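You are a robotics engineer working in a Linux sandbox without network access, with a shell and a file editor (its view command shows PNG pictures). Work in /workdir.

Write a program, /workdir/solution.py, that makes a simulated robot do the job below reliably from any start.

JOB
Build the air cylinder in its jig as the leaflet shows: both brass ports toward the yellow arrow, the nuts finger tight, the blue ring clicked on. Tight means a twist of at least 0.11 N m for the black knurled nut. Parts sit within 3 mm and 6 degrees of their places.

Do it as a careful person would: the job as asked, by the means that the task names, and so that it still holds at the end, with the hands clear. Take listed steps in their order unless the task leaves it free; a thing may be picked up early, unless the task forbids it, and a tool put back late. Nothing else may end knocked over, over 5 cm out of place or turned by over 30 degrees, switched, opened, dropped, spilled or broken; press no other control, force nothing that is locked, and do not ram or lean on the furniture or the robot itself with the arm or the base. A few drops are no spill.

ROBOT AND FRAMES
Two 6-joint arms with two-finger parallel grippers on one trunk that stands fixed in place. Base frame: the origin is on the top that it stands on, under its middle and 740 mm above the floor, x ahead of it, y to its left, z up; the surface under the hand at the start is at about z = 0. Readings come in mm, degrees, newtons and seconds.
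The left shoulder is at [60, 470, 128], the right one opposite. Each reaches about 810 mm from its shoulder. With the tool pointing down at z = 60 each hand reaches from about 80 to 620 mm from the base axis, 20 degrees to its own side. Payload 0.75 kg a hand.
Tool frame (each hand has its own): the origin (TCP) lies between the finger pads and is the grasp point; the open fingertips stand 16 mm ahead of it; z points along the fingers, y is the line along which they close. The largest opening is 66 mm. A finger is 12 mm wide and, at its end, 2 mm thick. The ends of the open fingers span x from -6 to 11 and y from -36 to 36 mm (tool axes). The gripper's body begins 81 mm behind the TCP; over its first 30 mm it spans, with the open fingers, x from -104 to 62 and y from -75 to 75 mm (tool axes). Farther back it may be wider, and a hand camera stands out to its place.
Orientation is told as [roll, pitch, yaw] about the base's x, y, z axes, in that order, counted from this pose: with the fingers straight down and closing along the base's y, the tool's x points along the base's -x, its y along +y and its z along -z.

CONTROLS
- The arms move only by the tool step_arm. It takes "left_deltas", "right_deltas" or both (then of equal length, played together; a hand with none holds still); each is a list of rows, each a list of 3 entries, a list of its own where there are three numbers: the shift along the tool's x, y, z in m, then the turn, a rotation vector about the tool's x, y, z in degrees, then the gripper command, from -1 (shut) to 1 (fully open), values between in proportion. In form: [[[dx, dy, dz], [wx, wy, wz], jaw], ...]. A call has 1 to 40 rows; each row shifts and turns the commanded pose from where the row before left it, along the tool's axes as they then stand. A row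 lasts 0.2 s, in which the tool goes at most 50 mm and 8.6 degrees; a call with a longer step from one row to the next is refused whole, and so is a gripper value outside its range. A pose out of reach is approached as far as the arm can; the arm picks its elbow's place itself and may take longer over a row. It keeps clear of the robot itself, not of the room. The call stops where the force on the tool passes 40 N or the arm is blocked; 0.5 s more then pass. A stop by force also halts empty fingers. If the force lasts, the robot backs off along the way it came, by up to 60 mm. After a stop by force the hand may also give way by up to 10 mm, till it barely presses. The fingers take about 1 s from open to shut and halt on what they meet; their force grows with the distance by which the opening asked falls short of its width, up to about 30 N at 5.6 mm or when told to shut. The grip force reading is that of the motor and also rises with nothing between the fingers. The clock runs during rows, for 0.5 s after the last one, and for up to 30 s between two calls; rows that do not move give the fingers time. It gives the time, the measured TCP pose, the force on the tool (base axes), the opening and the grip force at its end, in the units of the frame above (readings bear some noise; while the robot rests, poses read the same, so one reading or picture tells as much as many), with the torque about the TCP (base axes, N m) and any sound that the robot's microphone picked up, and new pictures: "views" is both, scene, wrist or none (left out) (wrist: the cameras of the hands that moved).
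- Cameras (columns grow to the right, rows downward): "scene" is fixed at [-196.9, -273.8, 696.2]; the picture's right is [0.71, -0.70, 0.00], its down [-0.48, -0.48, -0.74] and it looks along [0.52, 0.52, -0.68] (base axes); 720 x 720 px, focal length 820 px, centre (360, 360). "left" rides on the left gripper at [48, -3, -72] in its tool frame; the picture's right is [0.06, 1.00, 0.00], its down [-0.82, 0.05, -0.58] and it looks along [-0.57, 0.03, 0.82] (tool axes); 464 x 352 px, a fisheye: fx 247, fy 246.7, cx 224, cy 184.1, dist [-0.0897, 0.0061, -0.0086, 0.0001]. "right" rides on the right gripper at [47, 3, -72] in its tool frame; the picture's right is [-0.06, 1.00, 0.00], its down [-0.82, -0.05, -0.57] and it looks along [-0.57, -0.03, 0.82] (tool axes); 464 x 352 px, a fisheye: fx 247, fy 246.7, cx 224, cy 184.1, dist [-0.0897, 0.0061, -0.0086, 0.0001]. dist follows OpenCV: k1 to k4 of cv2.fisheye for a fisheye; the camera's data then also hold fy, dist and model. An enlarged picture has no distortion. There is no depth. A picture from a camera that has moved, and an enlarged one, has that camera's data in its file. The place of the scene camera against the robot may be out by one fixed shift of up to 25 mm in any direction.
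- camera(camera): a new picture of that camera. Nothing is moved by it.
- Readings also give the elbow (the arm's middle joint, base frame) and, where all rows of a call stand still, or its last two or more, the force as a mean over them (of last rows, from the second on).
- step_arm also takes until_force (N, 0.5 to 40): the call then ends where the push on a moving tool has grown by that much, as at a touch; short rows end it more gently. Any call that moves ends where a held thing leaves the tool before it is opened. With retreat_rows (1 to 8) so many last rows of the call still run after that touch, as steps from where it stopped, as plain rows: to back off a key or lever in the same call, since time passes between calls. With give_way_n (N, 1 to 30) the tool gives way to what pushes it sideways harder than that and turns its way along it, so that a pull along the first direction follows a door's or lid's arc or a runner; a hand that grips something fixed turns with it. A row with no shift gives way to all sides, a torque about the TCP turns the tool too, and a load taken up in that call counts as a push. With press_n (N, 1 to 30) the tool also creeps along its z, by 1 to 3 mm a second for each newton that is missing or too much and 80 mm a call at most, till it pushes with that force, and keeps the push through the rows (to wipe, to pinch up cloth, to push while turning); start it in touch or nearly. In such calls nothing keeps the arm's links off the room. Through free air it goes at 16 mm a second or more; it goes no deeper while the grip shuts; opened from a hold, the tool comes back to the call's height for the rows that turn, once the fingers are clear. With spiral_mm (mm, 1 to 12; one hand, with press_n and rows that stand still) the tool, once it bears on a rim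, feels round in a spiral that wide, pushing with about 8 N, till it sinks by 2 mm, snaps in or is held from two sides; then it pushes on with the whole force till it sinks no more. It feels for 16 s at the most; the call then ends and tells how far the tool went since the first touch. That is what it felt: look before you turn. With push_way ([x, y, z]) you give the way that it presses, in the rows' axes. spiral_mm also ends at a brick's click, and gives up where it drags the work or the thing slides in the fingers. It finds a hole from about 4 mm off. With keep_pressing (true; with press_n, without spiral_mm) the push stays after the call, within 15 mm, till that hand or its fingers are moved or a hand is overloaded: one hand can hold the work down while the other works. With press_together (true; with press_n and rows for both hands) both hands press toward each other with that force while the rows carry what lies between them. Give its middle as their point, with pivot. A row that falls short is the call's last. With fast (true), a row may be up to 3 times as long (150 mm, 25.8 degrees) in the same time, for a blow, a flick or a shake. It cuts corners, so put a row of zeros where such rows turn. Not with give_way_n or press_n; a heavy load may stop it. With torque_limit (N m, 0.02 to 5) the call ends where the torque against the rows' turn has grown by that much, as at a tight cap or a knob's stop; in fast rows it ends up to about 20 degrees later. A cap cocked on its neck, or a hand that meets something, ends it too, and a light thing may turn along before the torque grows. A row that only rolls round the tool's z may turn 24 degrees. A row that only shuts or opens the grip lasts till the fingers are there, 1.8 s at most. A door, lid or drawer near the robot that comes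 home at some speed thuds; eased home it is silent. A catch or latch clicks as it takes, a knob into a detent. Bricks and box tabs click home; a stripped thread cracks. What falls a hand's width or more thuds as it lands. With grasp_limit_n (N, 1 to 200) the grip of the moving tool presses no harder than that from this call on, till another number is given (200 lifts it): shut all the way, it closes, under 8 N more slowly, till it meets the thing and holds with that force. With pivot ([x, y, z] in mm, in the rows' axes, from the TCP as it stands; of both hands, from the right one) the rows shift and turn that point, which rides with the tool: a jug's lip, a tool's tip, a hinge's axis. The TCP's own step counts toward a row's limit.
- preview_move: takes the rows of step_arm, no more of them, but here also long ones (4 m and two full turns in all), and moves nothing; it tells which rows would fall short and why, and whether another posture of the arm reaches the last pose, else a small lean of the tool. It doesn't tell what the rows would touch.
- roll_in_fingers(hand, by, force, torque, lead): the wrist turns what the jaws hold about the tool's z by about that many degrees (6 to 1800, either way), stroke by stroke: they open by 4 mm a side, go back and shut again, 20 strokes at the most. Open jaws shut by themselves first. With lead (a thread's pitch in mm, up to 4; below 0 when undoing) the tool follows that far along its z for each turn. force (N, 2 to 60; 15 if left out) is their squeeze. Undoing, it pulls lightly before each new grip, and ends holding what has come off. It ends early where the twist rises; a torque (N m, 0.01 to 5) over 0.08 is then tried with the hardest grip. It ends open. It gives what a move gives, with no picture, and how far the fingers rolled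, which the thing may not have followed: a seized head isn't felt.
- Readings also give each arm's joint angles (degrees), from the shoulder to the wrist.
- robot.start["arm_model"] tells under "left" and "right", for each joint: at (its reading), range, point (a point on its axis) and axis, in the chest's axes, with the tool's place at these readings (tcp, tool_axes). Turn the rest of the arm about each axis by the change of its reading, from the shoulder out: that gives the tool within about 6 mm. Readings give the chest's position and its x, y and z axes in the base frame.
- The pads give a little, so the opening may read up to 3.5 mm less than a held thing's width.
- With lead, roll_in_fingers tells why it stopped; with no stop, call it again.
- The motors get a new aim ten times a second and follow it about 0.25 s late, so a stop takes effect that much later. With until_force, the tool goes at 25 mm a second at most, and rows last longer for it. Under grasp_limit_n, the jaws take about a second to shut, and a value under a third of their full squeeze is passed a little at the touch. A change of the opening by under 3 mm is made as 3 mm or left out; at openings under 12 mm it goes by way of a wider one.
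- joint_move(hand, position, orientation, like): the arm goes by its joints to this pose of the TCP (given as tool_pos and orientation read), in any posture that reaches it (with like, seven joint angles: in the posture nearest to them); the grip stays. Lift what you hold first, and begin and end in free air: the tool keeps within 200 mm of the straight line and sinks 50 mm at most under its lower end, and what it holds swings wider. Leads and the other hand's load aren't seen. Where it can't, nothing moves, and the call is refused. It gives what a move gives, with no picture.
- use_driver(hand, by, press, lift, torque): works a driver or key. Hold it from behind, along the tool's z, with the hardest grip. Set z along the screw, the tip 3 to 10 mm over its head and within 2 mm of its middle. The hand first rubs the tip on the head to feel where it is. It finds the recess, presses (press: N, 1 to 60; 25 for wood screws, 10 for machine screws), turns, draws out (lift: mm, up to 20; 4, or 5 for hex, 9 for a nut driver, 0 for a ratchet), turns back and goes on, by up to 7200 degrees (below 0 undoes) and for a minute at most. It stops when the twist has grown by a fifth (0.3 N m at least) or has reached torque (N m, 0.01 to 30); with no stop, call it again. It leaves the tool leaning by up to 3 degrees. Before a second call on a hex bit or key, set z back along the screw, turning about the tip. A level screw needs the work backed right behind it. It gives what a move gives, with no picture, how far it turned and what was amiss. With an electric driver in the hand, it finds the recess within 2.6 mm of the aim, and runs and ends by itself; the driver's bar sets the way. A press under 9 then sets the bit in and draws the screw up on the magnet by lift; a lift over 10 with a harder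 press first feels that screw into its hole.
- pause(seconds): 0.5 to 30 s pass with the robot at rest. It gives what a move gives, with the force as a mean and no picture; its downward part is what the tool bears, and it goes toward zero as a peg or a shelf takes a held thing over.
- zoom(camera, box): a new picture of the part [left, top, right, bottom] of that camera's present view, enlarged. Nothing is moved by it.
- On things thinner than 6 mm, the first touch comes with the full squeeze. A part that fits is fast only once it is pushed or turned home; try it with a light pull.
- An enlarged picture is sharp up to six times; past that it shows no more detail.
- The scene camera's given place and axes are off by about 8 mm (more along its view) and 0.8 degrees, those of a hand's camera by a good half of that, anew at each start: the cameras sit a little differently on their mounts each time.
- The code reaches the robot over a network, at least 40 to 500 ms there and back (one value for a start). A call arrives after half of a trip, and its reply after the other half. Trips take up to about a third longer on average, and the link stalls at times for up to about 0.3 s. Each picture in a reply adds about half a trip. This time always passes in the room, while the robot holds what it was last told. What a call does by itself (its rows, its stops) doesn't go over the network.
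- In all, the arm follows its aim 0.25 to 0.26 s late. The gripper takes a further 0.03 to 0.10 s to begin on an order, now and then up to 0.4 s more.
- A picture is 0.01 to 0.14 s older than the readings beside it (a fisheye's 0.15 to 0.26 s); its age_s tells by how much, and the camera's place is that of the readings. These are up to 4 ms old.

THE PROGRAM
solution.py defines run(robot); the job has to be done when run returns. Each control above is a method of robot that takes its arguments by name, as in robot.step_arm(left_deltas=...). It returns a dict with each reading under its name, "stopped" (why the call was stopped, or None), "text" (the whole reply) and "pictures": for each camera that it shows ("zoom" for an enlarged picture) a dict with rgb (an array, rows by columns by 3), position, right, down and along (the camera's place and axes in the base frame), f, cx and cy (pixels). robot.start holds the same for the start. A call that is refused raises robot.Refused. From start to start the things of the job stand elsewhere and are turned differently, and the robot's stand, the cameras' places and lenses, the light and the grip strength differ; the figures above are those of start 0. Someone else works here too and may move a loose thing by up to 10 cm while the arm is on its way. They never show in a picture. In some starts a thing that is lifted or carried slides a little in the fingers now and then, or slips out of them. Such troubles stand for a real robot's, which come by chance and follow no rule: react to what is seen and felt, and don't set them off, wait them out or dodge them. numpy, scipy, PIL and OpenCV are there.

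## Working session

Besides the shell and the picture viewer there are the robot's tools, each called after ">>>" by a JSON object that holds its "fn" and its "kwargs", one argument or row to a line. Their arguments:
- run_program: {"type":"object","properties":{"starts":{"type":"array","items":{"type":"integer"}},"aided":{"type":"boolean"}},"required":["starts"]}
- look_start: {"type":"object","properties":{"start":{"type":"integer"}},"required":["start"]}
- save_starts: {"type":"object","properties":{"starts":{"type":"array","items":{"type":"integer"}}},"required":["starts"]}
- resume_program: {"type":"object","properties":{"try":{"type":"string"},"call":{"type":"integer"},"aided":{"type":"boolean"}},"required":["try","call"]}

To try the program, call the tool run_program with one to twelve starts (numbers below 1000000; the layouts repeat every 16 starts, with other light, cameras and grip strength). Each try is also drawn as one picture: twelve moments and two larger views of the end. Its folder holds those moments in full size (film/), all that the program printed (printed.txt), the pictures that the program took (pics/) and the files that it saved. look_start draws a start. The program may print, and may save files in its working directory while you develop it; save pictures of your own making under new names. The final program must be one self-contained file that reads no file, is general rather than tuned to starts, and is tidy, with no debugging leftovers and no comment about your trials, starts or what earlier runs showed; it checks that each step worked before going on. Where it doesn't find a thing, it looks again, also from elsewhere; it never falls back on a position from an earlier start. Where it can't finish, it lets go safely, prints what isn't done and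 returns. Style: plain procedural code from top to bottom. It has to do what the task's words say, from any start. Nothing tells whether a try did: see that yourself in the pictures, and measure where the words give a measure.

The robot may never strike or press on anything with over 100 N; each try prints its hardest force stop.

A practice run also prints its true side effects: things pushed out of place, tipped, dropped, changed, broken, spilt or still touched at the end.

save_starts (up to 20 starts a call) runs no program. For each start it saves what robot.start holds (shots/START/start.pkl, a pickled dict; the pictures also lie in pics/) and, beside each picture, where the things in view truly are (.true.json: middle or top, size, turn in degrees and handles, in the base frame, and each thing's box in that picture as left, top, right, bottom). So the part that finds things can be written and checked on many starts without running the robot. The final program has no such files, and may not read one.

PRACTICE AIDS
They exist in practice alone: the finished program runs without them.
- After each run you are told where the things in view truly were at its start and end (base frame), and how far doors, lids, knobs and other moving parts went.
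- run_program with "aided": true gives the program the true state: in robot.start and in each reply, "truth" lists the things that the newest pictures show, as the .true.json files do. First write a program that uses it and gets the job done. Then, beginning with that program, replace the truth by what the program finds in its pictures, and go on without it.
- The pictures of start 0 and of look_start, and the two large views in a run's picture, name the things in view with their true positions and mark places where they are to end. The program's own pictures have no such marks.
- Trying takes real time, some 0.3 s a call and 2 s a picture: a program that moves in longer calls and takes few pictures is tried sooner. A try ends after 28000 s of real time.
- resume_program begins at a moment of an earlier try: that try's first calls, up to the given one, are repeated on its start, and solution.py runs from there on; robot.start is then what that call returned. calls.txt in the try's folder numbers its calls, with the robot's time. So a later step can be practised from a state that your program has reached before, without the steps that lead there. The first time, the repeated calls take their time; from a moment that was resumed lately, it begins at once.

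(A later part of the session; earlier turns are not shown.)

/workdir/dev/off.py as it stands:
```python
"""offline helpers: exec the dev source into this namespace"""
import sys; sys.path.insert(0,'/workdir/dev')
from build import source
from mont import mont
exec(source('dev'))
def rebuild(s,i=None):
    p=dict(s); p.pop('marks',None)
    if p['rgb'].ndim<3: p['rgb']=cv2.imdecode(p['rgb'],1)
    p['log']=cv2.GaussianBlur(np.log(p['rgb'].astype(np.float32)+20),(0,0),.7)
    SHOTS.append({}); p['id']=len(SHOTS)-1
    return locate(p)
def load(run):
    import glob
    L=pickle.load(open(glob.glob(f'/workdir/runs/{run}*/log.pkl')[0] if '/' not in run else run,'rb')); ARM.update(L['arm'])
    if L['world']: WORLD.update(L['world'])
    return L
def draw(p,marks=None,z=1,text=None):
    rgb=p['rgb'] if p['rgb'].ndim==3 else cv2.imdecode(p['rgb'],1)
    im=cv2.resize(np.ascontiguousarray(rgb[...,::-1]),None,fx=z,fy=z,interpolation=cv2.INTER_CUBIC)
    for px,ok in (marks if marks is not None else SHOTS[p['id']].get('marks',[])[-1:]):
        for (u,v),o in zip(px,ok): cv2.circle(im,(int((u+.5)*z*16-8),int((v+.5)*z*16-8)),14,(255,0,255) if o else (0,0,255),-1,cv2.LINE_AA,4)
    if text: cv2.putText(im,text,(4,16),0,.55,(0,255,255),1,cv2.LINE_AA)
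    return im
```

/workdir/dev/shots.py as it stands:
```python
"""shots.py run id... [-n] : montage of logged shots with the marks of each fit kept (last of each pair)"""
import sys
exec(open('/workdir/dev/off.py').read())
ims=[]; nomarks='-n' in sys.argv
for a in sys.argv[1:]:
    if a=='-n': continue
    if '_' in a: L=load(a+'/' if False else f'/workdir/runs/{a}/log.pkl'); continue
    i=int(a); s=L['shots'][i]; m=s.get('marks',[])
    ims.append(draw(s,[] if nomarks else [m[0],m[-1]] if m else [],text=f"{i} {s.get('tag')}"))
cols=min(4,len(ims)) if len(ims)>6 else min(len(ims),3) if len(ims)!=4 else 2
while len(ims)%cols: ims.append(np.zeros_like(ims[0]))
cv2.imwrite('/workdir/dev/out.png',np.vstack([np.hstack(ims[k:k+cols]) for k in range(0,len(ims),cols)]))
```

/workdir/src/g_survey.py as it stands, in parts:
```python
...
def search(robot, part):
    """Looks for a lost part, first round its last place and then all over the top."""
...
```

```bash
cd /workdir; for s in 17 22 23 35 31; do echo == $s; grep -B3 -m3 "not in its place" runs/028_start$s/log.txt | grep -v TRUTH | cut -c1-150| tail -8; done; cat runs/028_start*/log.txt | grep "fitted nut" | awk '{for(i=1;i<=NF;i++) if($i=="nut"){print $(i+2);break}}' | sort -n | head -30 | tr '\n' ' '
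```

```text
== 17
[937]   nut drop 1.94
[947]    work 115 0.82 0.81 [ 0.14 -0.31 -0.14] [-0.1  0.2  0.5]
[947]   fitted nut 115 0.08 [-0.05 -0.01  5.32] [-0.  0.  0.] (231, 7, 130, -142, 0) (252, -15, 109, -90, 0)
[947] TROUBLE check nut | the nut is not in its place | call 347
== 22
[840]   nut drop 1.72
[850]    work 88 0.62 0.64 [-0.01 -0.54 -0.76] [0.  0.1 1.3]
[850]   fitted nut 88 0.32 [0.05 0.01 6.48] [-0.   0.1  0. ] (275, 13, 136, -106, 0) (251, 35, 109, -89, 0)
[850] TROUBLE check nut | the nut is not in its place | call 310
== 23
[561]    settle left 5 [-0.9  -1.04  0.3 ] 0.42
[585]    work 78 0.23 0.78 [-1.94 -2.04 -0.18] [-0.  -0.1  2.1]
[585]   fitted nut 78 0.41 [0.1  0.18 4.91] [-0.1  0.  -0. ] (276, 13, 134, -17, 0) (252, 34, 109, -90, 0)
[585] TROUBLE run down | the nut is not in its place | call 244
== 35
[704]    settle left 0 [-0.08 -0.11  0.6 ] 0.19
[726]    work 93 0.74 0.74 [-0.17  0.08  0.07] [ 0.   0.1 -0.4]
[726]   fitted nut 93 0.45 [ 0.01 -0.23 -0.56] [ 0.1 -0.  -0. ] (226, 13, 130, 19, 0) (202, 35, 109, -90, 0)
[726] TROUBLE run down | the nut is not in its place | call 260
== 31
[456]   held piston 29.0 [ 1.53 -1.99  0.31] [-0.1 -0.2 -0. ] Fz 10.3
[462]    work 63 0.63 0.63 [-0.01 -0.35 -0.04] [-0.   0.  -0.1]
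[462]   fitted piston 63 0.45 [ 0.38 -0.53  3.53] [ 0.1 -0.2 -0. ] (254, 33, 101, -179, 0) 
[462] TROUBLE check piston | the piston is not in its place | call 192
0.08 0.32 0.41 0.45 0.58 0.58 0.59 0.59 0.6 0.61 0.61 0.61 0.62 0.62 0.64 0.64 0.64 0.64 0.65 0.66 0.67 0.68 0.68 0.68 0.69 0.7 0.7 0.71 0.71 0.72 
```

```bash
cd /workdir; python3 dev/shots.py 028_start17 114 115 028_start22 87 88 028_start23 78 028_start35 93 028_start31 63 56
```

```text
(no output)
```

View /workdir/dev/out.png

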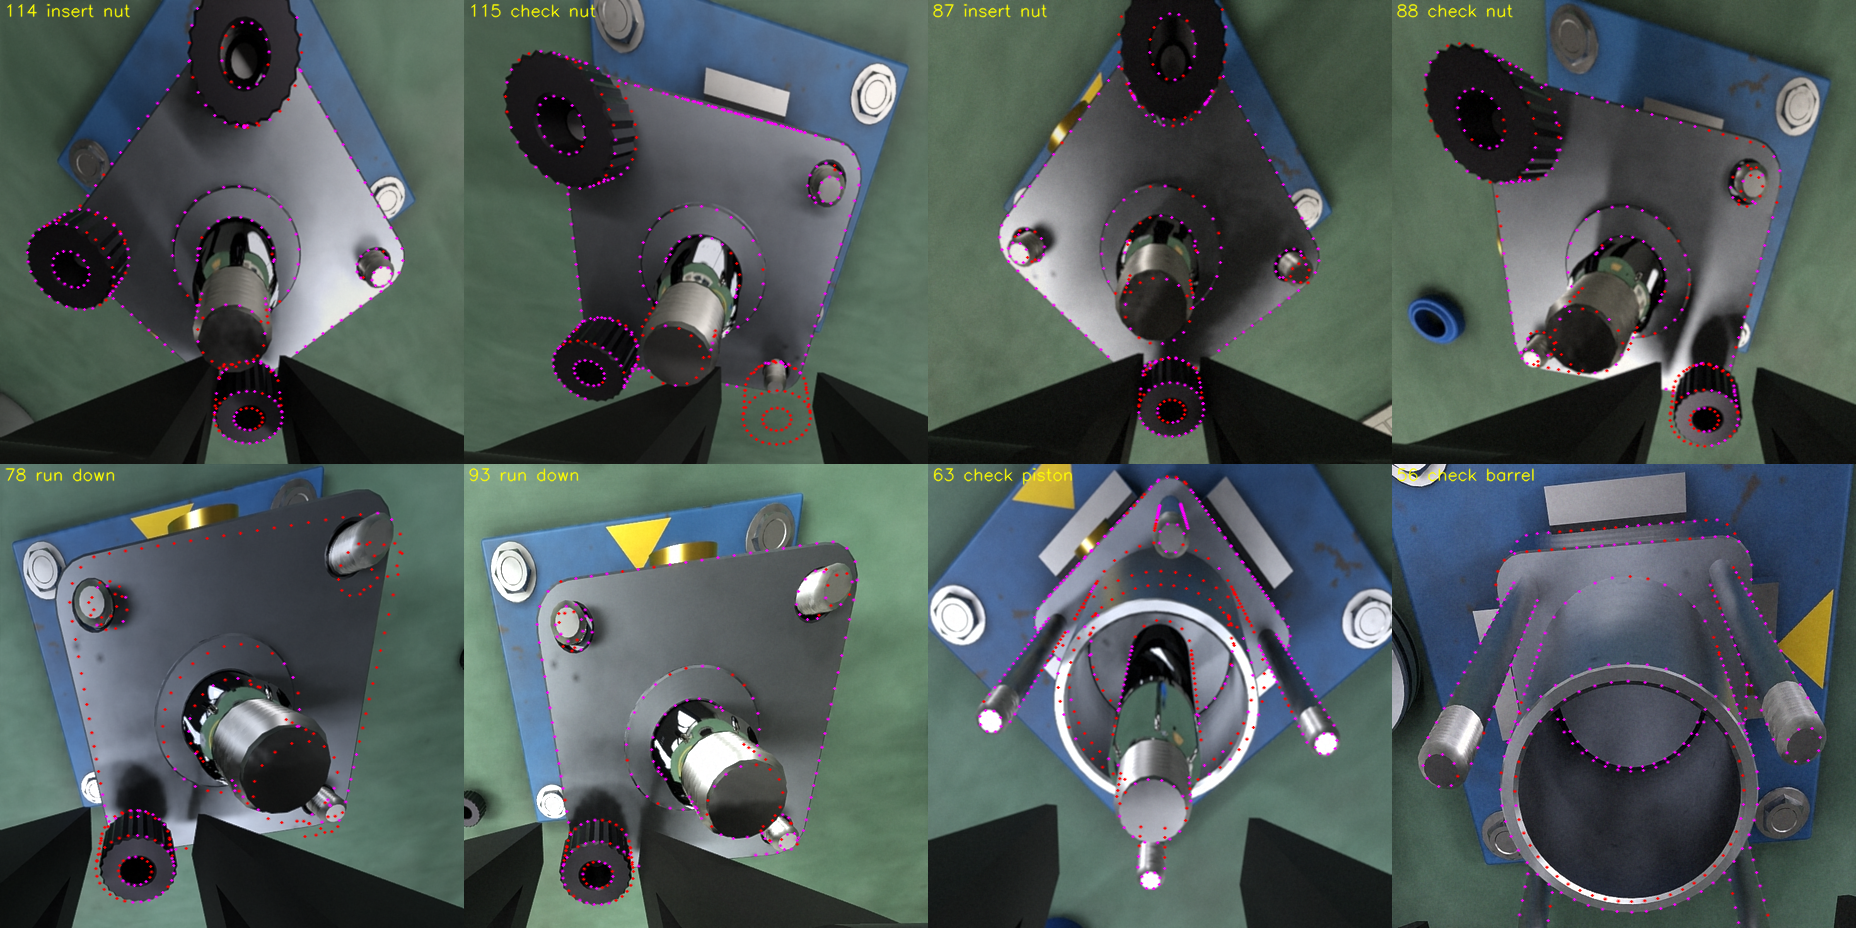

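```bash
cd /workdir; grep -A22 "plan piston" runs/028_start31/log.txt | cut -c1-150 | tail -14;  grep -B14 -m1 "not in its place" runs/028_start31/log.txt | cut -c1-150; grep -m1 -A1 "not in its place" runs/028_start31/log.txt | tail -1; echo; grep -B16 -A1 -m1 "not in its place" runs/028_start17/log.txt | cut -c1-330; for s in 17 18 20 21 22 23 25 26 29 31 35; do grep -B1 -h "held piston 29" runs/028_start$s/log.txt >/dev/null; grep -h -B6 "held piston 29" runs/028_start$s/log.txt | grep "press\|held" | cut -c1-100 | tr '\n' ' '; echo; done
```

```text
[412]    in hand piston 59 0.85 0.68 [ 0.31 -0.15 -0.4 ] [ 0.2 -0.7  0. ] gap 15.1
[412]    work 59 0.8 0.8 [-0.46 -0.25  0.31] [ 0.  -0.1 -0.8]
[412]   held piston 136.0 [-2.42  0.5  -3.92] [-0.1  0.   0.6] Fz -1.7
[415]    in hand piston 60 0.84 0.84 [ 0.01 -0.01 -0.15] [ 0. -0. -0.] gap 15.1
[415]    work 60 0.81 0.81 [ 0.19 -0.29  0.15] [-0.1 -0.  -0.1]
[415]   held piston 124.0 [-1.18  1.46  0.1 ] [ 0.3  0.1 -0. ] Fz -2.9
[427]    settle left 5 [ 1.05 -1.31 -1.06] 0.15
[431]    in hand piston 61 0.81 0.75 [-0.11  0.07  0.26] [-0.  0. -0.] gap 15.1
[431]    work 61 0.8 0.8 [ 0.03 -0.08 -0.42] [-0.  -0.1 -0.1]
[431]   held piston 92.0 [-0.04 -0.16 -4.51] [0.2 0.2 0.1] Fz -0.2
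[447]    settle left 6 [ 2.57 -1.83  1.16] 0.46
[450]    press 6 F [-0.5, 1.3, -0.5] [-1.44  1.27 -7.5 ]
[456]    press 6 F [1.2, 0.1, 10.3] [ 0.62 -0.97 -0.58]
[456]    in hand piston 62 0.71 0.71 [-0.6   0.37  0.12] [-0.3 -0.3 -0. ] gap 15.1
[415]    work 60 0.81 0.81 [ 0.19 -0.29  0.15] [-0.1 -0.  -0.1]
[415]   held piston 124.0 [-1.18  1.46  0.1 ] [ 0.3  0.1 -0. ] Fz -2.9
[427]    settle left 5 [ 1.05 -1.31 -1.06] 0.15
[431]    in hand piston 61 0.81 0.75 [-0.11  0.07  0.26] [-0.  0. -0.] gap 15.1
[431]    work 61 0.8 0.8 [ 0.03 -0.08 -0.42] [-0.  -0.1 -0.1]
[431]   held piston 92.0 [-0.04 -0.16 -4.51] [0.2 0.2 0.1] Fz -0.2
[447]    settle left 6 [ 2.57 -1.83  1.16] 0.46
[450]    press 6 F [-0.5, 1.3, -0.5] [-1.44  1.27 -7.5 ]
[456]    press 6 F [1.2, 0.1, 10.3] [ 0.62 -0.97 -0.58]
[456]    in hand piston 62 0.71 0.71 [-0.6   0.37  0.12] [-0.3 -0.3 -0. ] gap 15.1
[456]    work 62 0.67 0.66 [-0.23  0.85  0.49] [ 0.1 -0.1  0.1]
[456]   held piston 29.0 [ 1.53 -1.99  0.31] [-0.1 -0.2 -0. ] Fz 10.3
[462]    work 63 0.63 0.63 [-0.01 -0.35 -0.04] [-0.   0.  -0.1]
[462]   fitted piston 63 0.45 [ 0.38 -0.53  3.53] [ 0.1 -0.2 -0. ] (254, 33, 101, -179, 0) 
[462] TROUBLE check piston | the piston is not in its place | call 192
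[462]    TRUTH [('cap', 251, 35, 70, -91, 0), ('barrel', 255, 32, 67, 92, 4), ('piston', 254, 33, 101, -179, 0), ('cap', 195, -133, 16, 60, 0), ('nut', 407, 361, 8, -65, 0), ('nut', 363, 131, 8, 55, 0), ('nut', 222, 193, 8, 75, 0), ('nut', 195, 423, 8, 103, 0), ('ring', 321, -88, 5, 12, 0)]

[908]    work 112 0.7 0.69 [0.43 0.51 0.24] [ 0.3  0.2 -0.3]
[908]   held nut 136.0 [-0.77 -2.63 -1.16] [ 1.7 -2.7  0.1] Fz 2.1
[911]    in hand nut 113 0.65 0.7 [-0.15  0.08 -0.58] [-0.1  2.   0. ] gap 14.8
[911]    work 113 0.79 0.79 [0.1  0.06 0.55] [-0.2  0.   0.3]
[911]   held nut 124.0 [-1.07 -0.68 -8.  ] [ 2.  -1.2 -0.2] Fz -0.4
[917]    settle left 1 [-0.52  2.22  1.22] 0.5
[922]    settle left 2 [ 0.95 -0.03 -1.03] 0.23
[924]    press 5 F [-0.4, 2.5, 6.3] [ 1.4   1.04 -2.78]
[924]    in hand nut 114 0.61 0.64 [-0.03  0.06 -0.31] [-0.   1.2  0. ] gap 14.8
[924]    work 114 0.77 0.77 [ 0.01 -0.28  0.29] [-0.3 -0.  -0.3]
[924]   held nut 120.0 [ 4.7  -2.02 -2.38] [ 1.2 -1.   0.3] Fz 6.3
[935]    settle left 3 [-0.37  0.19  0.77] 0.28
[937]    press 5 F [0.8, -2.6, 9.8] [-0.69  0.66 -2.44]
[937]   nut drop 1.94
[947]    work 115 0.82 0.81 [ 0.14 -0.31 -0.14] [-0.1  0.2  0.5]
[947]   fitted nut 115 0.08 [-0.05 -0.01  5.32] [-0.  0.  0.] (231, 7, 130, -142, 0) (252, -15, 109, -90, 0)
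[947] TROUBLE check nut | the nut is not in its place | call 347
[947]    TRUTH [('cap', 252, -15, 70, -90, 0), ('barrel', 253, -15, 66, -30, 0), ('piston', 254, -15, 101, -23, 0), ('cap', 252, -15, 109, -90, 0), ('nut', 231, 7, 130, -142, 0), ('nut', 390, 200, 8, 4, 0), ('nut', 275, 8, 130, 136, 0), ('nut', 73, -3, 8, 113, 0), ('ring', 231, -195, 5, 137, 0)]
[360]   held piston 92.0 [ 0.17  2.   -1.05] [-0.   0.2  0.1] Fz -1.6 [375]    press 6 F [-0.6, -0.9, -2.4] [ -2.81  -3.18 -11.85] [380]    press 6 F [0.5, 0.6, 8.2] [-1.19  0.36 -1.05] [380]   held piston 29.0 [-0.01  0.62  0.38] [ 0.4 -0.5 -0.1] Fz 8.2 
[339]   held piston 92.0 [ 0.72  0.34 -2.2 ] [ 0.2  0.3 -0. ] Fz -1.6 [342]    press 6 F [-0.1, 1.1, -0.2] [-4.45  0.97 -9.06] [348]    press 6 F [0.5, 0.5, 9.2] [-1.27  0.78 -0.34] [348]   held piston 29.0 [0.25 0.3  0.15] [-0.1 -0.1  0.6] Fz 9.2 
[372]   held piston 92.0 [-1.07 -0.1  -1.75] [ 0.3  0.2 -0. ] Fz -3.6 [379]    press 6 F [-1.4, 3.0, -2.6] [-0.86  1.46 -6.89] [385]    press 6 F [-0.1, 1.3, 5.5] [ 0.26 -0.54 -0.97] [385]   held piston 29.0 [0.31 0.55 0.56] [-0.1 -0.1 -0.3] Fz 5.5 
[362]   held piston 92.0 [ 1.94 -0.66 -2.83] [ 0.1 -0.2  0. ] Fz -2.0 [377]    press 6 F [-0.1, -0.2, -0.6] [-2.84  3.58 -7.94] [382]    press 6 F [1.1, -1.7, 7.4] [-1.58  1.15 -1.09] [382]   held piston 29.0 [-0.61  0.52  0.95] [-0.3 -0.3  0.1] Fz 7.4 
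[377]   held piston 92.0 [-0.44  0.32 -7.97] [0.4 0.4 0. ] Fz -1.8 [390]    press 6 F [0.3, -1.8, -1.0] [-5.4  -0.58 -7.5 ] [396]    press 6 F [0.2, 0.0, 5.3] [-2.15  0.01 -0.36] [396]   held piston 29.0 [-0.5  -0.24  1.08] [-0.3 -0.2  0.2] Fz 5.3 
[371]   held piston 92.0 [-0.22 -0.8   1.52] [-0.1  0.1 -0.2] Fz -3.1 [390]    press 6 F [-2.1, 4.5, -2.9] [-2.34  4.04 -9.65] [396]    press 6 F [1.0, -1.9, 10.9] [ 0.37  1.15 -1.01] [396]   held piston 29.0 [ 0.59 -0.1   0.34] [0.1 0.2 0.1] Fz 10.9 
[394]   held piston 92.0 [-1.17  1.18 -1.29] [ 0.1  0.2 -0. ] Fz -2.8 [409]    press 6 F [0.9, -1.3, -0.7] [ -2.47   1.96 -10.02] [415]    press 6 F [1.6, -0.9, 9.6] [ 0.28  0.21 -0.49] [415]   held piston 29.0 [ 0.44 -0.49  0.06] [-0.   0.2 -0.3] Fz 9.6 
[304]   held piston 92.0 [-0.23 -0.83  0.24] [-0.1 -0.   0. ] Fz -1.9 [312]    press 6 F [0.9, 0.5, -1.0] [-3.41 -0.37 -4.96] [318]    press 6 F [1.7, -0.7, 6.0] [-0.19 -0.15 -1.16] [318]   held piston 29.0 [-0.4   0.23  0.44] [-0.2  0.1  0.3] Fz 6.0 
[401]   held piston 92.0 [ 1.06 -1.6   0.94] [ 0.1 -0.1  0.2] Fz 0.3 [422]    press 6 F [-0.7, 2.3, -2.5] [-4.65  1.66 -8.05] [427]    press 6 F [0.9, -0.6, 9.6] [-0.12  0.15 -0.68] [427]   held piston 29.0 [ 0.35 -0.    0.23] [-0.2 -0.1  0.1] Fz 9.6 
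[431]   held piston 92.0 [-0.04 -0.16 -4.51] [0.2 0.2 0.1] Fz -0.2 [450]    press 6 F [-0.5, 1.3, -0.5] [-1.44  1.27 -7.5 ] [456]    press 6 F [1.2, 0.1, 10.3] [ 0.62 -0.97 -0.58] [456]   held piston 29.0 [ 1.53 -1.99  0.31] [-0.1 -0.2 -0. ] Fz 10.3 
[392]   held piston 92.0 [ 0.88  0.47 -0.02] [ 0.1 -0.2 -0. ] Fz -3.5 [399]    press 6 F [-1.5, 2.4, -1.5] [-0.53  3.67 -8.32] [405]    press 6 F [0.4, -1.7, 7.5] [ 0.5   0.26 -1.1 ] [405]   held piston 29.0 [-0.34  0.9   0.61] [-0.1  0.1 -0.1] Fz 7.5 
```

```bash
cd /workdir; python3 - <<'EOF'
import re,glob,numpy as np
for f in sorted(glob.glob('runs/028_start*/log.txt')):
    S=[];Z=[]
    for l in open(f):
        m=re.search(r'settle (\w+) (\d) \[(.*?)\]',l)
        if m: S.append((int(m.group(2)),*map(float,m.group(3).split())))
        m=re.search(r'held (end cap 12|barrel 124|barrel 33|piston 124|piston 92|front cap 156|front cap 119|nut 124|ring 156|ring 136)\S* \[(.*?)\]',l)
        if m: Z.append(list(map(float,m.group(2).split())))
    if not S: continue
    S=np.array(S);Z=np.array(Z); r=np.hypot(S[:,1],S[:,2])
    print(f[5:16],len(S),'att',np.bincount(S[:,0].astype(int),minlength=7),'6:',np.round(r[S[:,0]==6],1)[:9],'hover z',Z[:,2].mean().round(1),Z[:,2].std().round(1),Z[:,2].min(),'lat',np.hypot(Z[:,0],Z[:,1]).mean().round(1))
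EOF
grep -h "held end cap 0\|held barrel 24\|held front cap 83\|held ring 116" runs/028_start*/log.txt | awk '{print $3,$4}' | sort | uniq -c | sort -rn | head -5;  grep -h "held end cap 0\|held barrel 24\|held front cap 83\|held ring 116" runs/028_start*/log.txt | python3 -c "
import sys,re
for l in sys.stdin:
    v=re.search(r'\d \[(.*?)\]',l).group(1).split()
    if float(v[2])>1.8: print(l.strip())"
```

```text
028_start17 88 att [10 31 22 13  8  3  1] 6: [1.6] hover z -1.9 2.9 -8.0 lat 1.6
028_start18 74 att [18 32 16  4  3  1  0] 6: [] hover z -2.2 2.1 -5.32 lat 1.2
028_start20 46 att [ 4 12 11  3  5  4  7] 6: [0.6 1.9 0.7 0.8 1.3 0.7 1.5] hover z -1.9 2.3 -6.84 lat 1.6
028_start21 77 att [ 6 16 11 17  5  8 14] 6: [0.3 0.9 1.1 1.3 2.2 0.4 2.  0.4 0.8] hover z -1.2 2.9 -7.23 lat 2.1
028_start22 31 att [3 6 8 6 3 1 4] 6: [1.6 1.8 1.4 0.4] hover z -3.5 2.8 -7.97 lat 1.5
028_start23 21 att [0 9 4 2 1 1 4] 6: [0.2 3.1 0.9 1.2] hover z -1.2 2.1 -4.86 lat 1.6
028_start25 86 att [16 33 15 11  4  1  6] 6: [0.8 0.6 2.  7.6 3.5 1.7] hover z -2.8 2.9 -9.31 lat 1.6
028_start26 77 att [13 26 29  4  4  1  0] 6: [] hover z -1.4 2.7 -5.65 lat 1.8
028_start29 79 att [14 18 14 14  7  2 10] 6: [0.3 0.7 2.3 1.6 2.1 1.6 1.1 1.3 1.2] hover z -1.9 2.9 -7.9 lat 2.1
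028_start31 13 att [0 3 2 1 2 1 4] 6: [0.9 2.3 2.3 3.2] hover z -1.8 4.0 -5.93 lat 1.6
028_start35 91 att [ 5 13 22 14  4  2 31] 6: [1.  2.2 2.5 1.8 3.3 0.8 1.9 1.  1.1] hover z 0.6 2.7 -6.34 lat 1.8
     14 end cap
     11 barrel 24.0
     10 front cap
      7 ring 116.0
[249]   held end cap 0 [ 5.78 -0.57  4.42] [-0.3 -7.6 -0.1] Fz 7.8
[244]   held end cap 0 [-0.47 -2.37  6.08] [-0.6 -0.3  0.3] Fz 5.9
[258]   held end cap 0 [-0.12 -0.31  5.36] [ 0.6 -0.4  0.3] Fz 3.6
```

```bash
cd /workdir; cat dev/t_hyst.py; ls runs/024* runs/026* | head -30; export OMP_NUM_THREADS=1; cat dev/t_hyst2.py
```

```text
exec(open('/workdir/dev/off.py').read())
def jac(h,q):
    T=forward(h,q); return np.array([offset(forward(h,q+1e-5*u),T)/1e-5 for u in np.eye(6)]).T
im=np.full((1200,1600,3),255,np.uint8)
for n,s in enumerate((3,5,9,19)):
    O=pickle.load(open(f'runs/026_start{s}/log.pkl','rb'))
    for hi,h in enumerate(HANDS):
        R=[o for o in O if o[1]==h and o[0][0]=='ramp']
        tau=np.array([jac(h,o[3]).T@np.r_[o[4][:3]/1000,o[4][3:]] for o in R]); lag=np.array([o[2]-o[3] for o in R])
        K=[-np.polyfit(lag[:,j],tau[:,j],1)[0] for j in range(6)]
        print(s,h,'K',np.round(K,1),'r',np.round([np.corrcoef(lag[:,j],tau[:,j])[0,1] for j in range(6)],2))
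        for post in (0,1):
            R=[o for o in O if o[1]==h and o[0]==('ramp',post)]; lag=np.array([o[2]-o[3] for o in R])/DEG*[1,1,-1,1,1,1]
            up,dn=lag[13:22],lag[33:42]
            print('    half',((up.mean(0)-dn.mean(0))/2).round(2),'mid',((up.mean(0)+dn.mean(0))/2*[1,1,-1,1,1,1]).round(2),'sd',np.r_[up-up.mean(0),dn-dn.mean(0)].std(0).round(2))
            if n<2:
              for j in range(6):
                for k,c in((2,(0,0,255)),(3,(255,0,0))):
                    v=np.array([o[k][j] for o in R])/DEG; P=np.c_[np.arange(len(v))*4.4+5+(n*4+hi*2+post)*200,100+200*j-(v-R[-1][2][j]/DEG)*42].astype(np.int32); cv2.polylines(im,[P],False,c,1,cv2.LINE_AA)
        for name in ('old','long','slow','big','lead'):
            R=[o for o in O if o[1]==h and o[0][0]==name]; e=np.array([o[3]-o[5] for o in R]); d=(e-e.mean(0))@jac(h,R[0][3]).T
            print('      ',name,'sd',(e.std(0)/DEG).round(2),'xyz',d[:,:3].std(0).round(2), 'mean',(e.mean(0)/DEG).round(2))
cv2.imwrite('dev/out.png',im)
runs/024_start11:
calls.txt
film
film.png
log.txt
pics
printed.txt
solution.py

runs/024_start12:
calls.txt
film
film.png
log.txt
pics
printed.txt
solution.py

runs/024_start3:
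calls.txt
film
film.png
log.txt
pics
printed.txt
solution.py

runs/024_start5:
calls.txt
film
exec(open('/workdir/dev/off.py').read())
from scipy.optimize import least_squares
def weight(q):
    fore, tool = np.sin(q[1] + q[2]), np.sin(q[1] + q[2] + q[4])
    return np.array([.6 * np.sin(q[1] + .2) + .4 * fore + .1 * tool, fore + .25 * tool, tool])
for s in (3,5,9):
    O=pickle.load(open(f'runs/026_start{s}/log.pkl','rb')); st=pickle.load(open(f'shots/{s}/start.pkl','rb'))
    for h in HANDS:
        q0=read_joints(st,h); T0=forward(h,q0)
        G=[[o for o in O if o[1]==h and o[0]==('ramp',p)] for p in (0,1)]
        def lags(x,exact):
            T=at(*(T0[:3,3]+x[:3]))@DOWN if exact else T0
            E=T@inv(T0)
            return [np.mean([o[3]-inverse(h,E@forward(h,o[2])) for o in g[13:22]+g[33:42]],0) for g in G]
        def res(x):
            out=[]
            for l,g in zip(lags(x,True),G):
                w=weight(g[-1][3]); m=np.zeros(6); m[[1,2,4]]=x[3:6]*w*DEG; out+=list((l-m)/DEG)
            return np.r_[out,x[5]*.1]
        o=least_squares(res,np.zeros(6))
        print(s,h,st[h+'_orientation'],'x',o.x.round(2),'res',o.fun[:12].round(2))
        print('     exact',[(l/DEG).round(2) for l in lags(o.x,True)])
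```

```bash
cd /workdir; export OMP_NUM_THREADS=1; python3 dev/t_hyst.py | cut -c1-170
```

```text
3 left K [ 15.7 -12.7  98.5   6.9 -45.8   5.2] r [-0.37  0.55 -0.8  -0.29  0.37 -0.45]
    half [0.25 0.69 0.37 0.2  0.07 0.04] mid [ 0.05 -0.8   0.26 -0.47 -0.21  0.13] sd [0.07 0.1  0.13 0.11 0.17 0.08]
    half [0.23 0.41 0.39 0.23 0.08 0.02] mid [-0.04  0.04 -0.31  0.13  0.32 -0.06] sd [0.11 0.12 0.13 0.12 0.16 0.14]
       old sd [0.07 0.1  0.13 0.07 0.05 0.09] xyz [0.64 0.67 1.04] mean [-0.05  0.78 -0.24  0.32  0.38 -0.09]
       long sd [0.06 0.11 0.14 0.11 0.19 0.09] xyz [0.66 0.42 0.94] mean [-0.    0.73 -0.18  0.34  0.11 -0.1 ]
       slow sd [0.02 0.1  0.19 0.08 0.08 0.1 ] xyz [0.27 0.58 1.13] mean [-0.08  0.66 -0.25  0.27  0.04 -0.1 ]
       big sd [0.02 0.07 0.16 0.06 0.11 0.12] xyz [0.34 0.39 0.91] mean [-0.04  0.72 -0.34  0.3   0.23 -0.17]
       lead sd [0.07 0.11 0.24 0.17 0.23 0.16] xyz [0.79 0.83 1.34] mean [-0.08  0.64 -0.18  0.42  0.18 -0.21]
3 right K [  20.5  -16.7  121.    27.8 -122.2    5.4] r [-0.49  0.64 -0.95 -0.68  0.8  -0.46]
    half [0.32 0.72 0.64 0.24 0.29 0.14] mid [ 0.23  0.46 -0.88 -0.48  0.48  0.2 ] sd [0.07 0.12 0.14 0.14 0.15 0.08]
    half [0.26 0.52 0.55 0.27 0.18 0.04] mid [ 0.41  0.75 -0.74 -0.71  0.31  0.49] sd [0.12 0.09 0.07 0.14 0.09 0.15]
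       old sd [0.11 0.09 0.17 0.07 0.14 0.15] xyz [0.76 0.86 0.88] mean [-0.16 -0.54  0.85  0.46 -0.29 -0.21]
       long sd [0.04 0.12 0.13 0.07 0.11 0.13] xyz [0.4  0.54 0.69] mean [-0.09 -0.44  0.82  0.41 -0.34 -0.21]
       slow sd [0.05 0.09 0.18 0.06 0.14 0.15] xyz [0.45 0.64 0.69] mean [-0.18 -0.55  0.85  0.38 -0.39 -0.15]
       big sd [0.06 0.09 0.16 0.05 0.17 0.15] xyz [0.44 0.42 0.43] mean [-0.12 -0.55  0.86  0.3  -0.39 -0.24]
       lead sd [0.18 0.06 0.13 0.16 0.14 0.1 ] xyz [1.14 0.78 0.63] mean [-0.17 -0.56  0.89  0.48 -0.35 -0.24]
5 left K [ 10.   -7.5  95.1   9.3 -32.3   7.3] r [-0.23  0.32 -0.65 -0.37  0.23 -0.82]
    half [0.27 0.63 0.23 0.14 0.03 0.37] mid [ 0.12 -0.7   0.09 -0.61 -0.16  0.12] sd [0.08 0.12 0.22 0.13 0.2  0.08]
    half [0.22 0.44 0.44 0.22 0.13 0.34] mid [-0.02  0.27 -0.36 -0.03  0.18  0.01] sd [0.11 0.11 0.11 0.11 0.12 0.09]
       old sd [0.09 0.15 0.22 0.1  0.21 0.13] xyz [0.76 0.51 1.11] mean [-0.06  0.62 -0.02  0.52  0.2  -0.08]
       long sd [0.11 0.12 0.23 0.06 0.15 0.11] xyz [1.04 0.61 1.36] mean [-0.06  0.64 -0.12  0.51  0.22 -0.21]
       slow sd [0.1  0.25 0.21 0.12 0.26 0.11] xyz [0.88 0.79 1.62] mean [-0.13  0.48 -0.26  0.42  0.18 -0.21]
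       big sd [0.07 0.29 0.42 0.08 0.24 0.08] xyz [0.66 1.21 1.92] mean [-0.05  0.52 -0.21  0.46  0.11 -0.21]
       lead sd [0.11 0.16 0.21 0.15 0.17 0.2 ] xyz [0.85 1.12 0.71] mean [-0.09  0.56 -0.01  0.49  0.04 -0.18]
5 right K [ 10.1 -18.7 127.3  12.9 -86.6   6.3] r [-0.25  0.66 -0.92 -0.41  0.39 -0.68]
    half [0.25 0.68 0.61 0.27 0.18 0.19] mid [ 0.09  0.1  -0.43 -0.24  0.3   0.09] sd [0.07 0.1  0.13 0.13 0.11 0.11]
    half [0.32 0.51 0.56 0.18 0.12 0.22] mid [ 0.25  0.48 -0.41 -0.58  0.21  0.46] sd [0.1  0.09 0.1  0.1  0.1  0.16]
       old sd [0.08 0.14 0.18 0.05 0.21 0.15] xyz [0.68 0.61 0.6 ] mean [-0.06 -0.22  0.5   0.3  -0.23 -0.22]
       long sd [0.1  0.16 0.25 0.07 0.2  0.18] xyz [0.58 0.88 0.81] mean [-0.11 -0.2   0.42  0.28 -0.32 -0.27]
       slow sd [0.09 0.19 0.27 0.06 0.11 0.13] xyz [0.73 1.13 0.7 ] mean [-0.07 -0.18  0.35  0.23 -0.24 -0.16]
       big sd [0.08 0.2  0.24 0.05 0.21 0.13] xyz [0.65 0.62 1.19] mean [-0.01 -0.33  0.42  0.23 -0.27 -0.14]
       lead sd [0.08 0.2  0.3  0.1  0.2  0.15] xyz [0.91 0.8  1.32] mean [-0.01 -0.27  0.41  0.31 -0.16 -0.21]
9 left K [ 14.3 -14.9 130.9   7.8 -51.3   6.1] r [-0.3   0.55 -0.89 -0.27  0.33 -0.66]
    half [0.23 0.67 0.45 0.14 0.07 0.34] mid [ 0.14 -0.85  0.01 -0.79 -0.22  0.07] sd [0.07 0.11 0.14 0.1  0.15 0.06]
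    half [0.27 0.46 0.58 0.1  0.16 0.25] mid [ 0.08  0.06 -0.36 -0.34  0.33 -0.01] sd [0.08 0.09 0.09 0.1  0.09 0.15]
       old sd [0.05 0.11 0.14 0.1  0.07 0.11] xyz [0.62 0.57 0.81] mean [-0.12  0.78  0.1   0.75  0.29  0.02]
       long sd [0.07 0.08 0.14 0.11 0.09 0.16] xyz [0.6  0.54 1.  ] mean [-0.12  0.8   0.15  0.67  0.03 -0.05]
       slow sd [0.06 0.11 0.11 0.12 0.15 0.08] xyz [0.66 0.62 0.91] mean [-0.15  0.67  0.17  0.63  0.12 -0.13]
       big sd [0.05 0.11 0.14 0.09 0.11 0.09] xyz [0.57 0.43 0.96] mean [-0.17  0.67  0.14  0.7   0.08 -0.04]
       lead sd [0.09 0.1  0.16 0.14 0.15 0.05] xyz [0.69 0.5  1.17] mean [-0.11  0.65  0.15  0.63  0.1  -0.  ]
9 right K [ 13.2 -18.2 144.   18.5 -95.2   6.3] r [-0.35  0.63 -0.93 -0.58  0.46 -0.66]
    half [0.24 0.63 0.42 0.25 0.07 0.32] mid [ 0.19  0.18 -0.5  -0.41  0.23  0.33] sd [0.06 0.11 0.14 0.11 0.16 0.1 ]
    half [0.22 0.43 0.47 0.25 0.11 0.25] mid [ 0.46  0.6  -0.56 -0.67  0.32  0.78] sd [0.09 0.1  0.09 0.16 0.11 0.16]
       old sd [0.09 0.11 0.16 0.07 0.13 0.11] xyz [0.6  0.78 0.84] mean [-0.14 -0.26  0.56  0.41 -0.15 -0.32]
       long sd [0.07 0.09 0.11 0.07 0.08 0.11] xyz [0.43 0.71 0.73] mean [-0.1  -0.24  0.53  0.37 -0.34 -0.35]
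       slow sd [0.06 0.11 0.15 0.08 0.08 0.17] xyz [0.61 0.61 0.52] mean [-0.17 -0.28  0.48  0.34 -0.31 -0.29]
       big sd [0.07 0.03 0.08 0.05 0.13 0.11] xyz [0.57 0.37 0.53] mean [-0.09 -0.25  0.52  0.37 -0.3  -0.29]
       lead sd [0.1  0.12 0.19 0.13 0.15 0.15] xyz [0.88 0.96 0.88] mean [-0.11 -0.34  0.64  0.41 -0.28 -0.24]
19 left K [ 24.  -11.3 112.4   6.6 -50.5   3.3] r [-0.55  0.41 -0.82 -0.26  0.38 -0.35]
    half [0.25 0.67 0.34 0.21 0.08 0.09] mid [ 0.05 -0.64  0.18 -0.5  -0.22  0.02] sd [0.07 0.1  0.14 0.08 0.14 0.1 ]
    half [0.31 0.41 0.46 0.17 0.17 0.13] mid [-0.22  0.08 -0.24  0.2   0.21 -0.36] sd [0.06 0.1  0.12 0.12 0.15 0.14]
       old sd [0.07 0.1  0.24 0.08 0.26 0.1 ] xyz [0.47 0.6  1.03] mean [-0.01  0.74 -0.23  0.38  0.37  0.01]
       long sd [0.06 0.13 0.2  0.06 0.17 0.15] xyz [0.64 0.48 1.55] mean [ 0.01  0.54 -0.04  0.28  0.1  -0.04]
       slow sd [0.08 0.14 0.18 0.13 0.12 0.17] xyz [0.51 0.56 1.04] mean [-0.08  0.57 -0.26  0.25  0.19  0.02]
       big sd [0.07 0.22 0.22 0.06 0.16 0.14] xyz [0.7  0.73 1.72] mean [ 0.    0.52 -0.2   0.27  0.17 -0.06]
       lead sd [0.07 0.18 0.3  0.14 0.25 0.12] xyz [0.7  1.   1.84] mean [ 0.02  0.49 -0.02  0.34  0.17 -0.02]
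19 right K [  18.6  -14.2  132.    22.  -100.4    4.8] r [-0.53  0.57 -0.93 -0.6   0.49 -0.44]
    half [0.29 0.63 0.47 0.2  0.14 0.1 ] mid [ 0.15  0.13 -0.29 -0.36  0.09  0.26] sd [0.09 0.11 0.16 0.12 0.18 0.1 ]
    half [0.36 0.51 0.5  0.21 0.07 0.14] mid [ 0.45  0.53 -0.4  -0.65  0.18  0.67] sd [0.12 0.09 0.09 0.16 0.15 0.13]
       old sd [0.12 0.17 0.26 0.09 0.17 0.14] xyz [0.73 1.08 0.97] mean [-0.12 -0.19  0.45  0.39 -0.   -0.29]
       long sd [0.05 0.1  0.16 0.06 0.14 0.12] xyz [0.46 0.37 0.89] mean [-0.07 -0.21  0.38  0.3  -0.23 -0.38]
       slow sd [0.08 0.09 0.19 0.09 0.14 0.2 ] xyz [0.69 0.58 0.86] mean [-0.14 -0.19  0.26  0.34 -0.23 -0.38]
       big sd [0.1  0.1  0.18 0.08 0.15 0.16] xyz [0.71 0.61 0.58] mean [-0.09 -0.29  0.35  0.31 -0.18 -0.35]
       lead sd [0.12 0.14 0.19 0.16 0.15 0.16] xyz [1.29 0.47 1.03] mean [-0.12 -0.23  0.4   0.38 -0.14 -0.36]
```

```bash
cd /workdir; python3 dev/shots.py 028_start20 107 108 109 110; grep -n "" runs/028_start20/calls.txt | sed -n '392,412p' | cut -c1-200
```

```text
392:392 1236.8 s step_arm
393:393 1239.4 s step_arm
394:394 1242.0 s step_arm
395:395 1244.4 s step_arm
396:396 1246.9 s step_arm
397:397 1249.8 s step_arm
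398:398 1253.0 s step_arm
399:399 1255.6 s step_arm
400:400 1258.0 s step_arm
401:401 1260.5 s step_arm
402:402 1263.0 s step_arm
403:403 1265.5 s step_arm
404:404 1268.2 s step_arm
405:405 1270.8 s step_arm
406:406 1273.5 s step_arm
407:407 1276.7 s step_arm
408:408 1279.1 s step_arm
409:409 1281.6 s step_arm
410:410 1284.4 s step_arm
411:411 1286.8 s step_arm
412:412 1289.3 s step_arm
```

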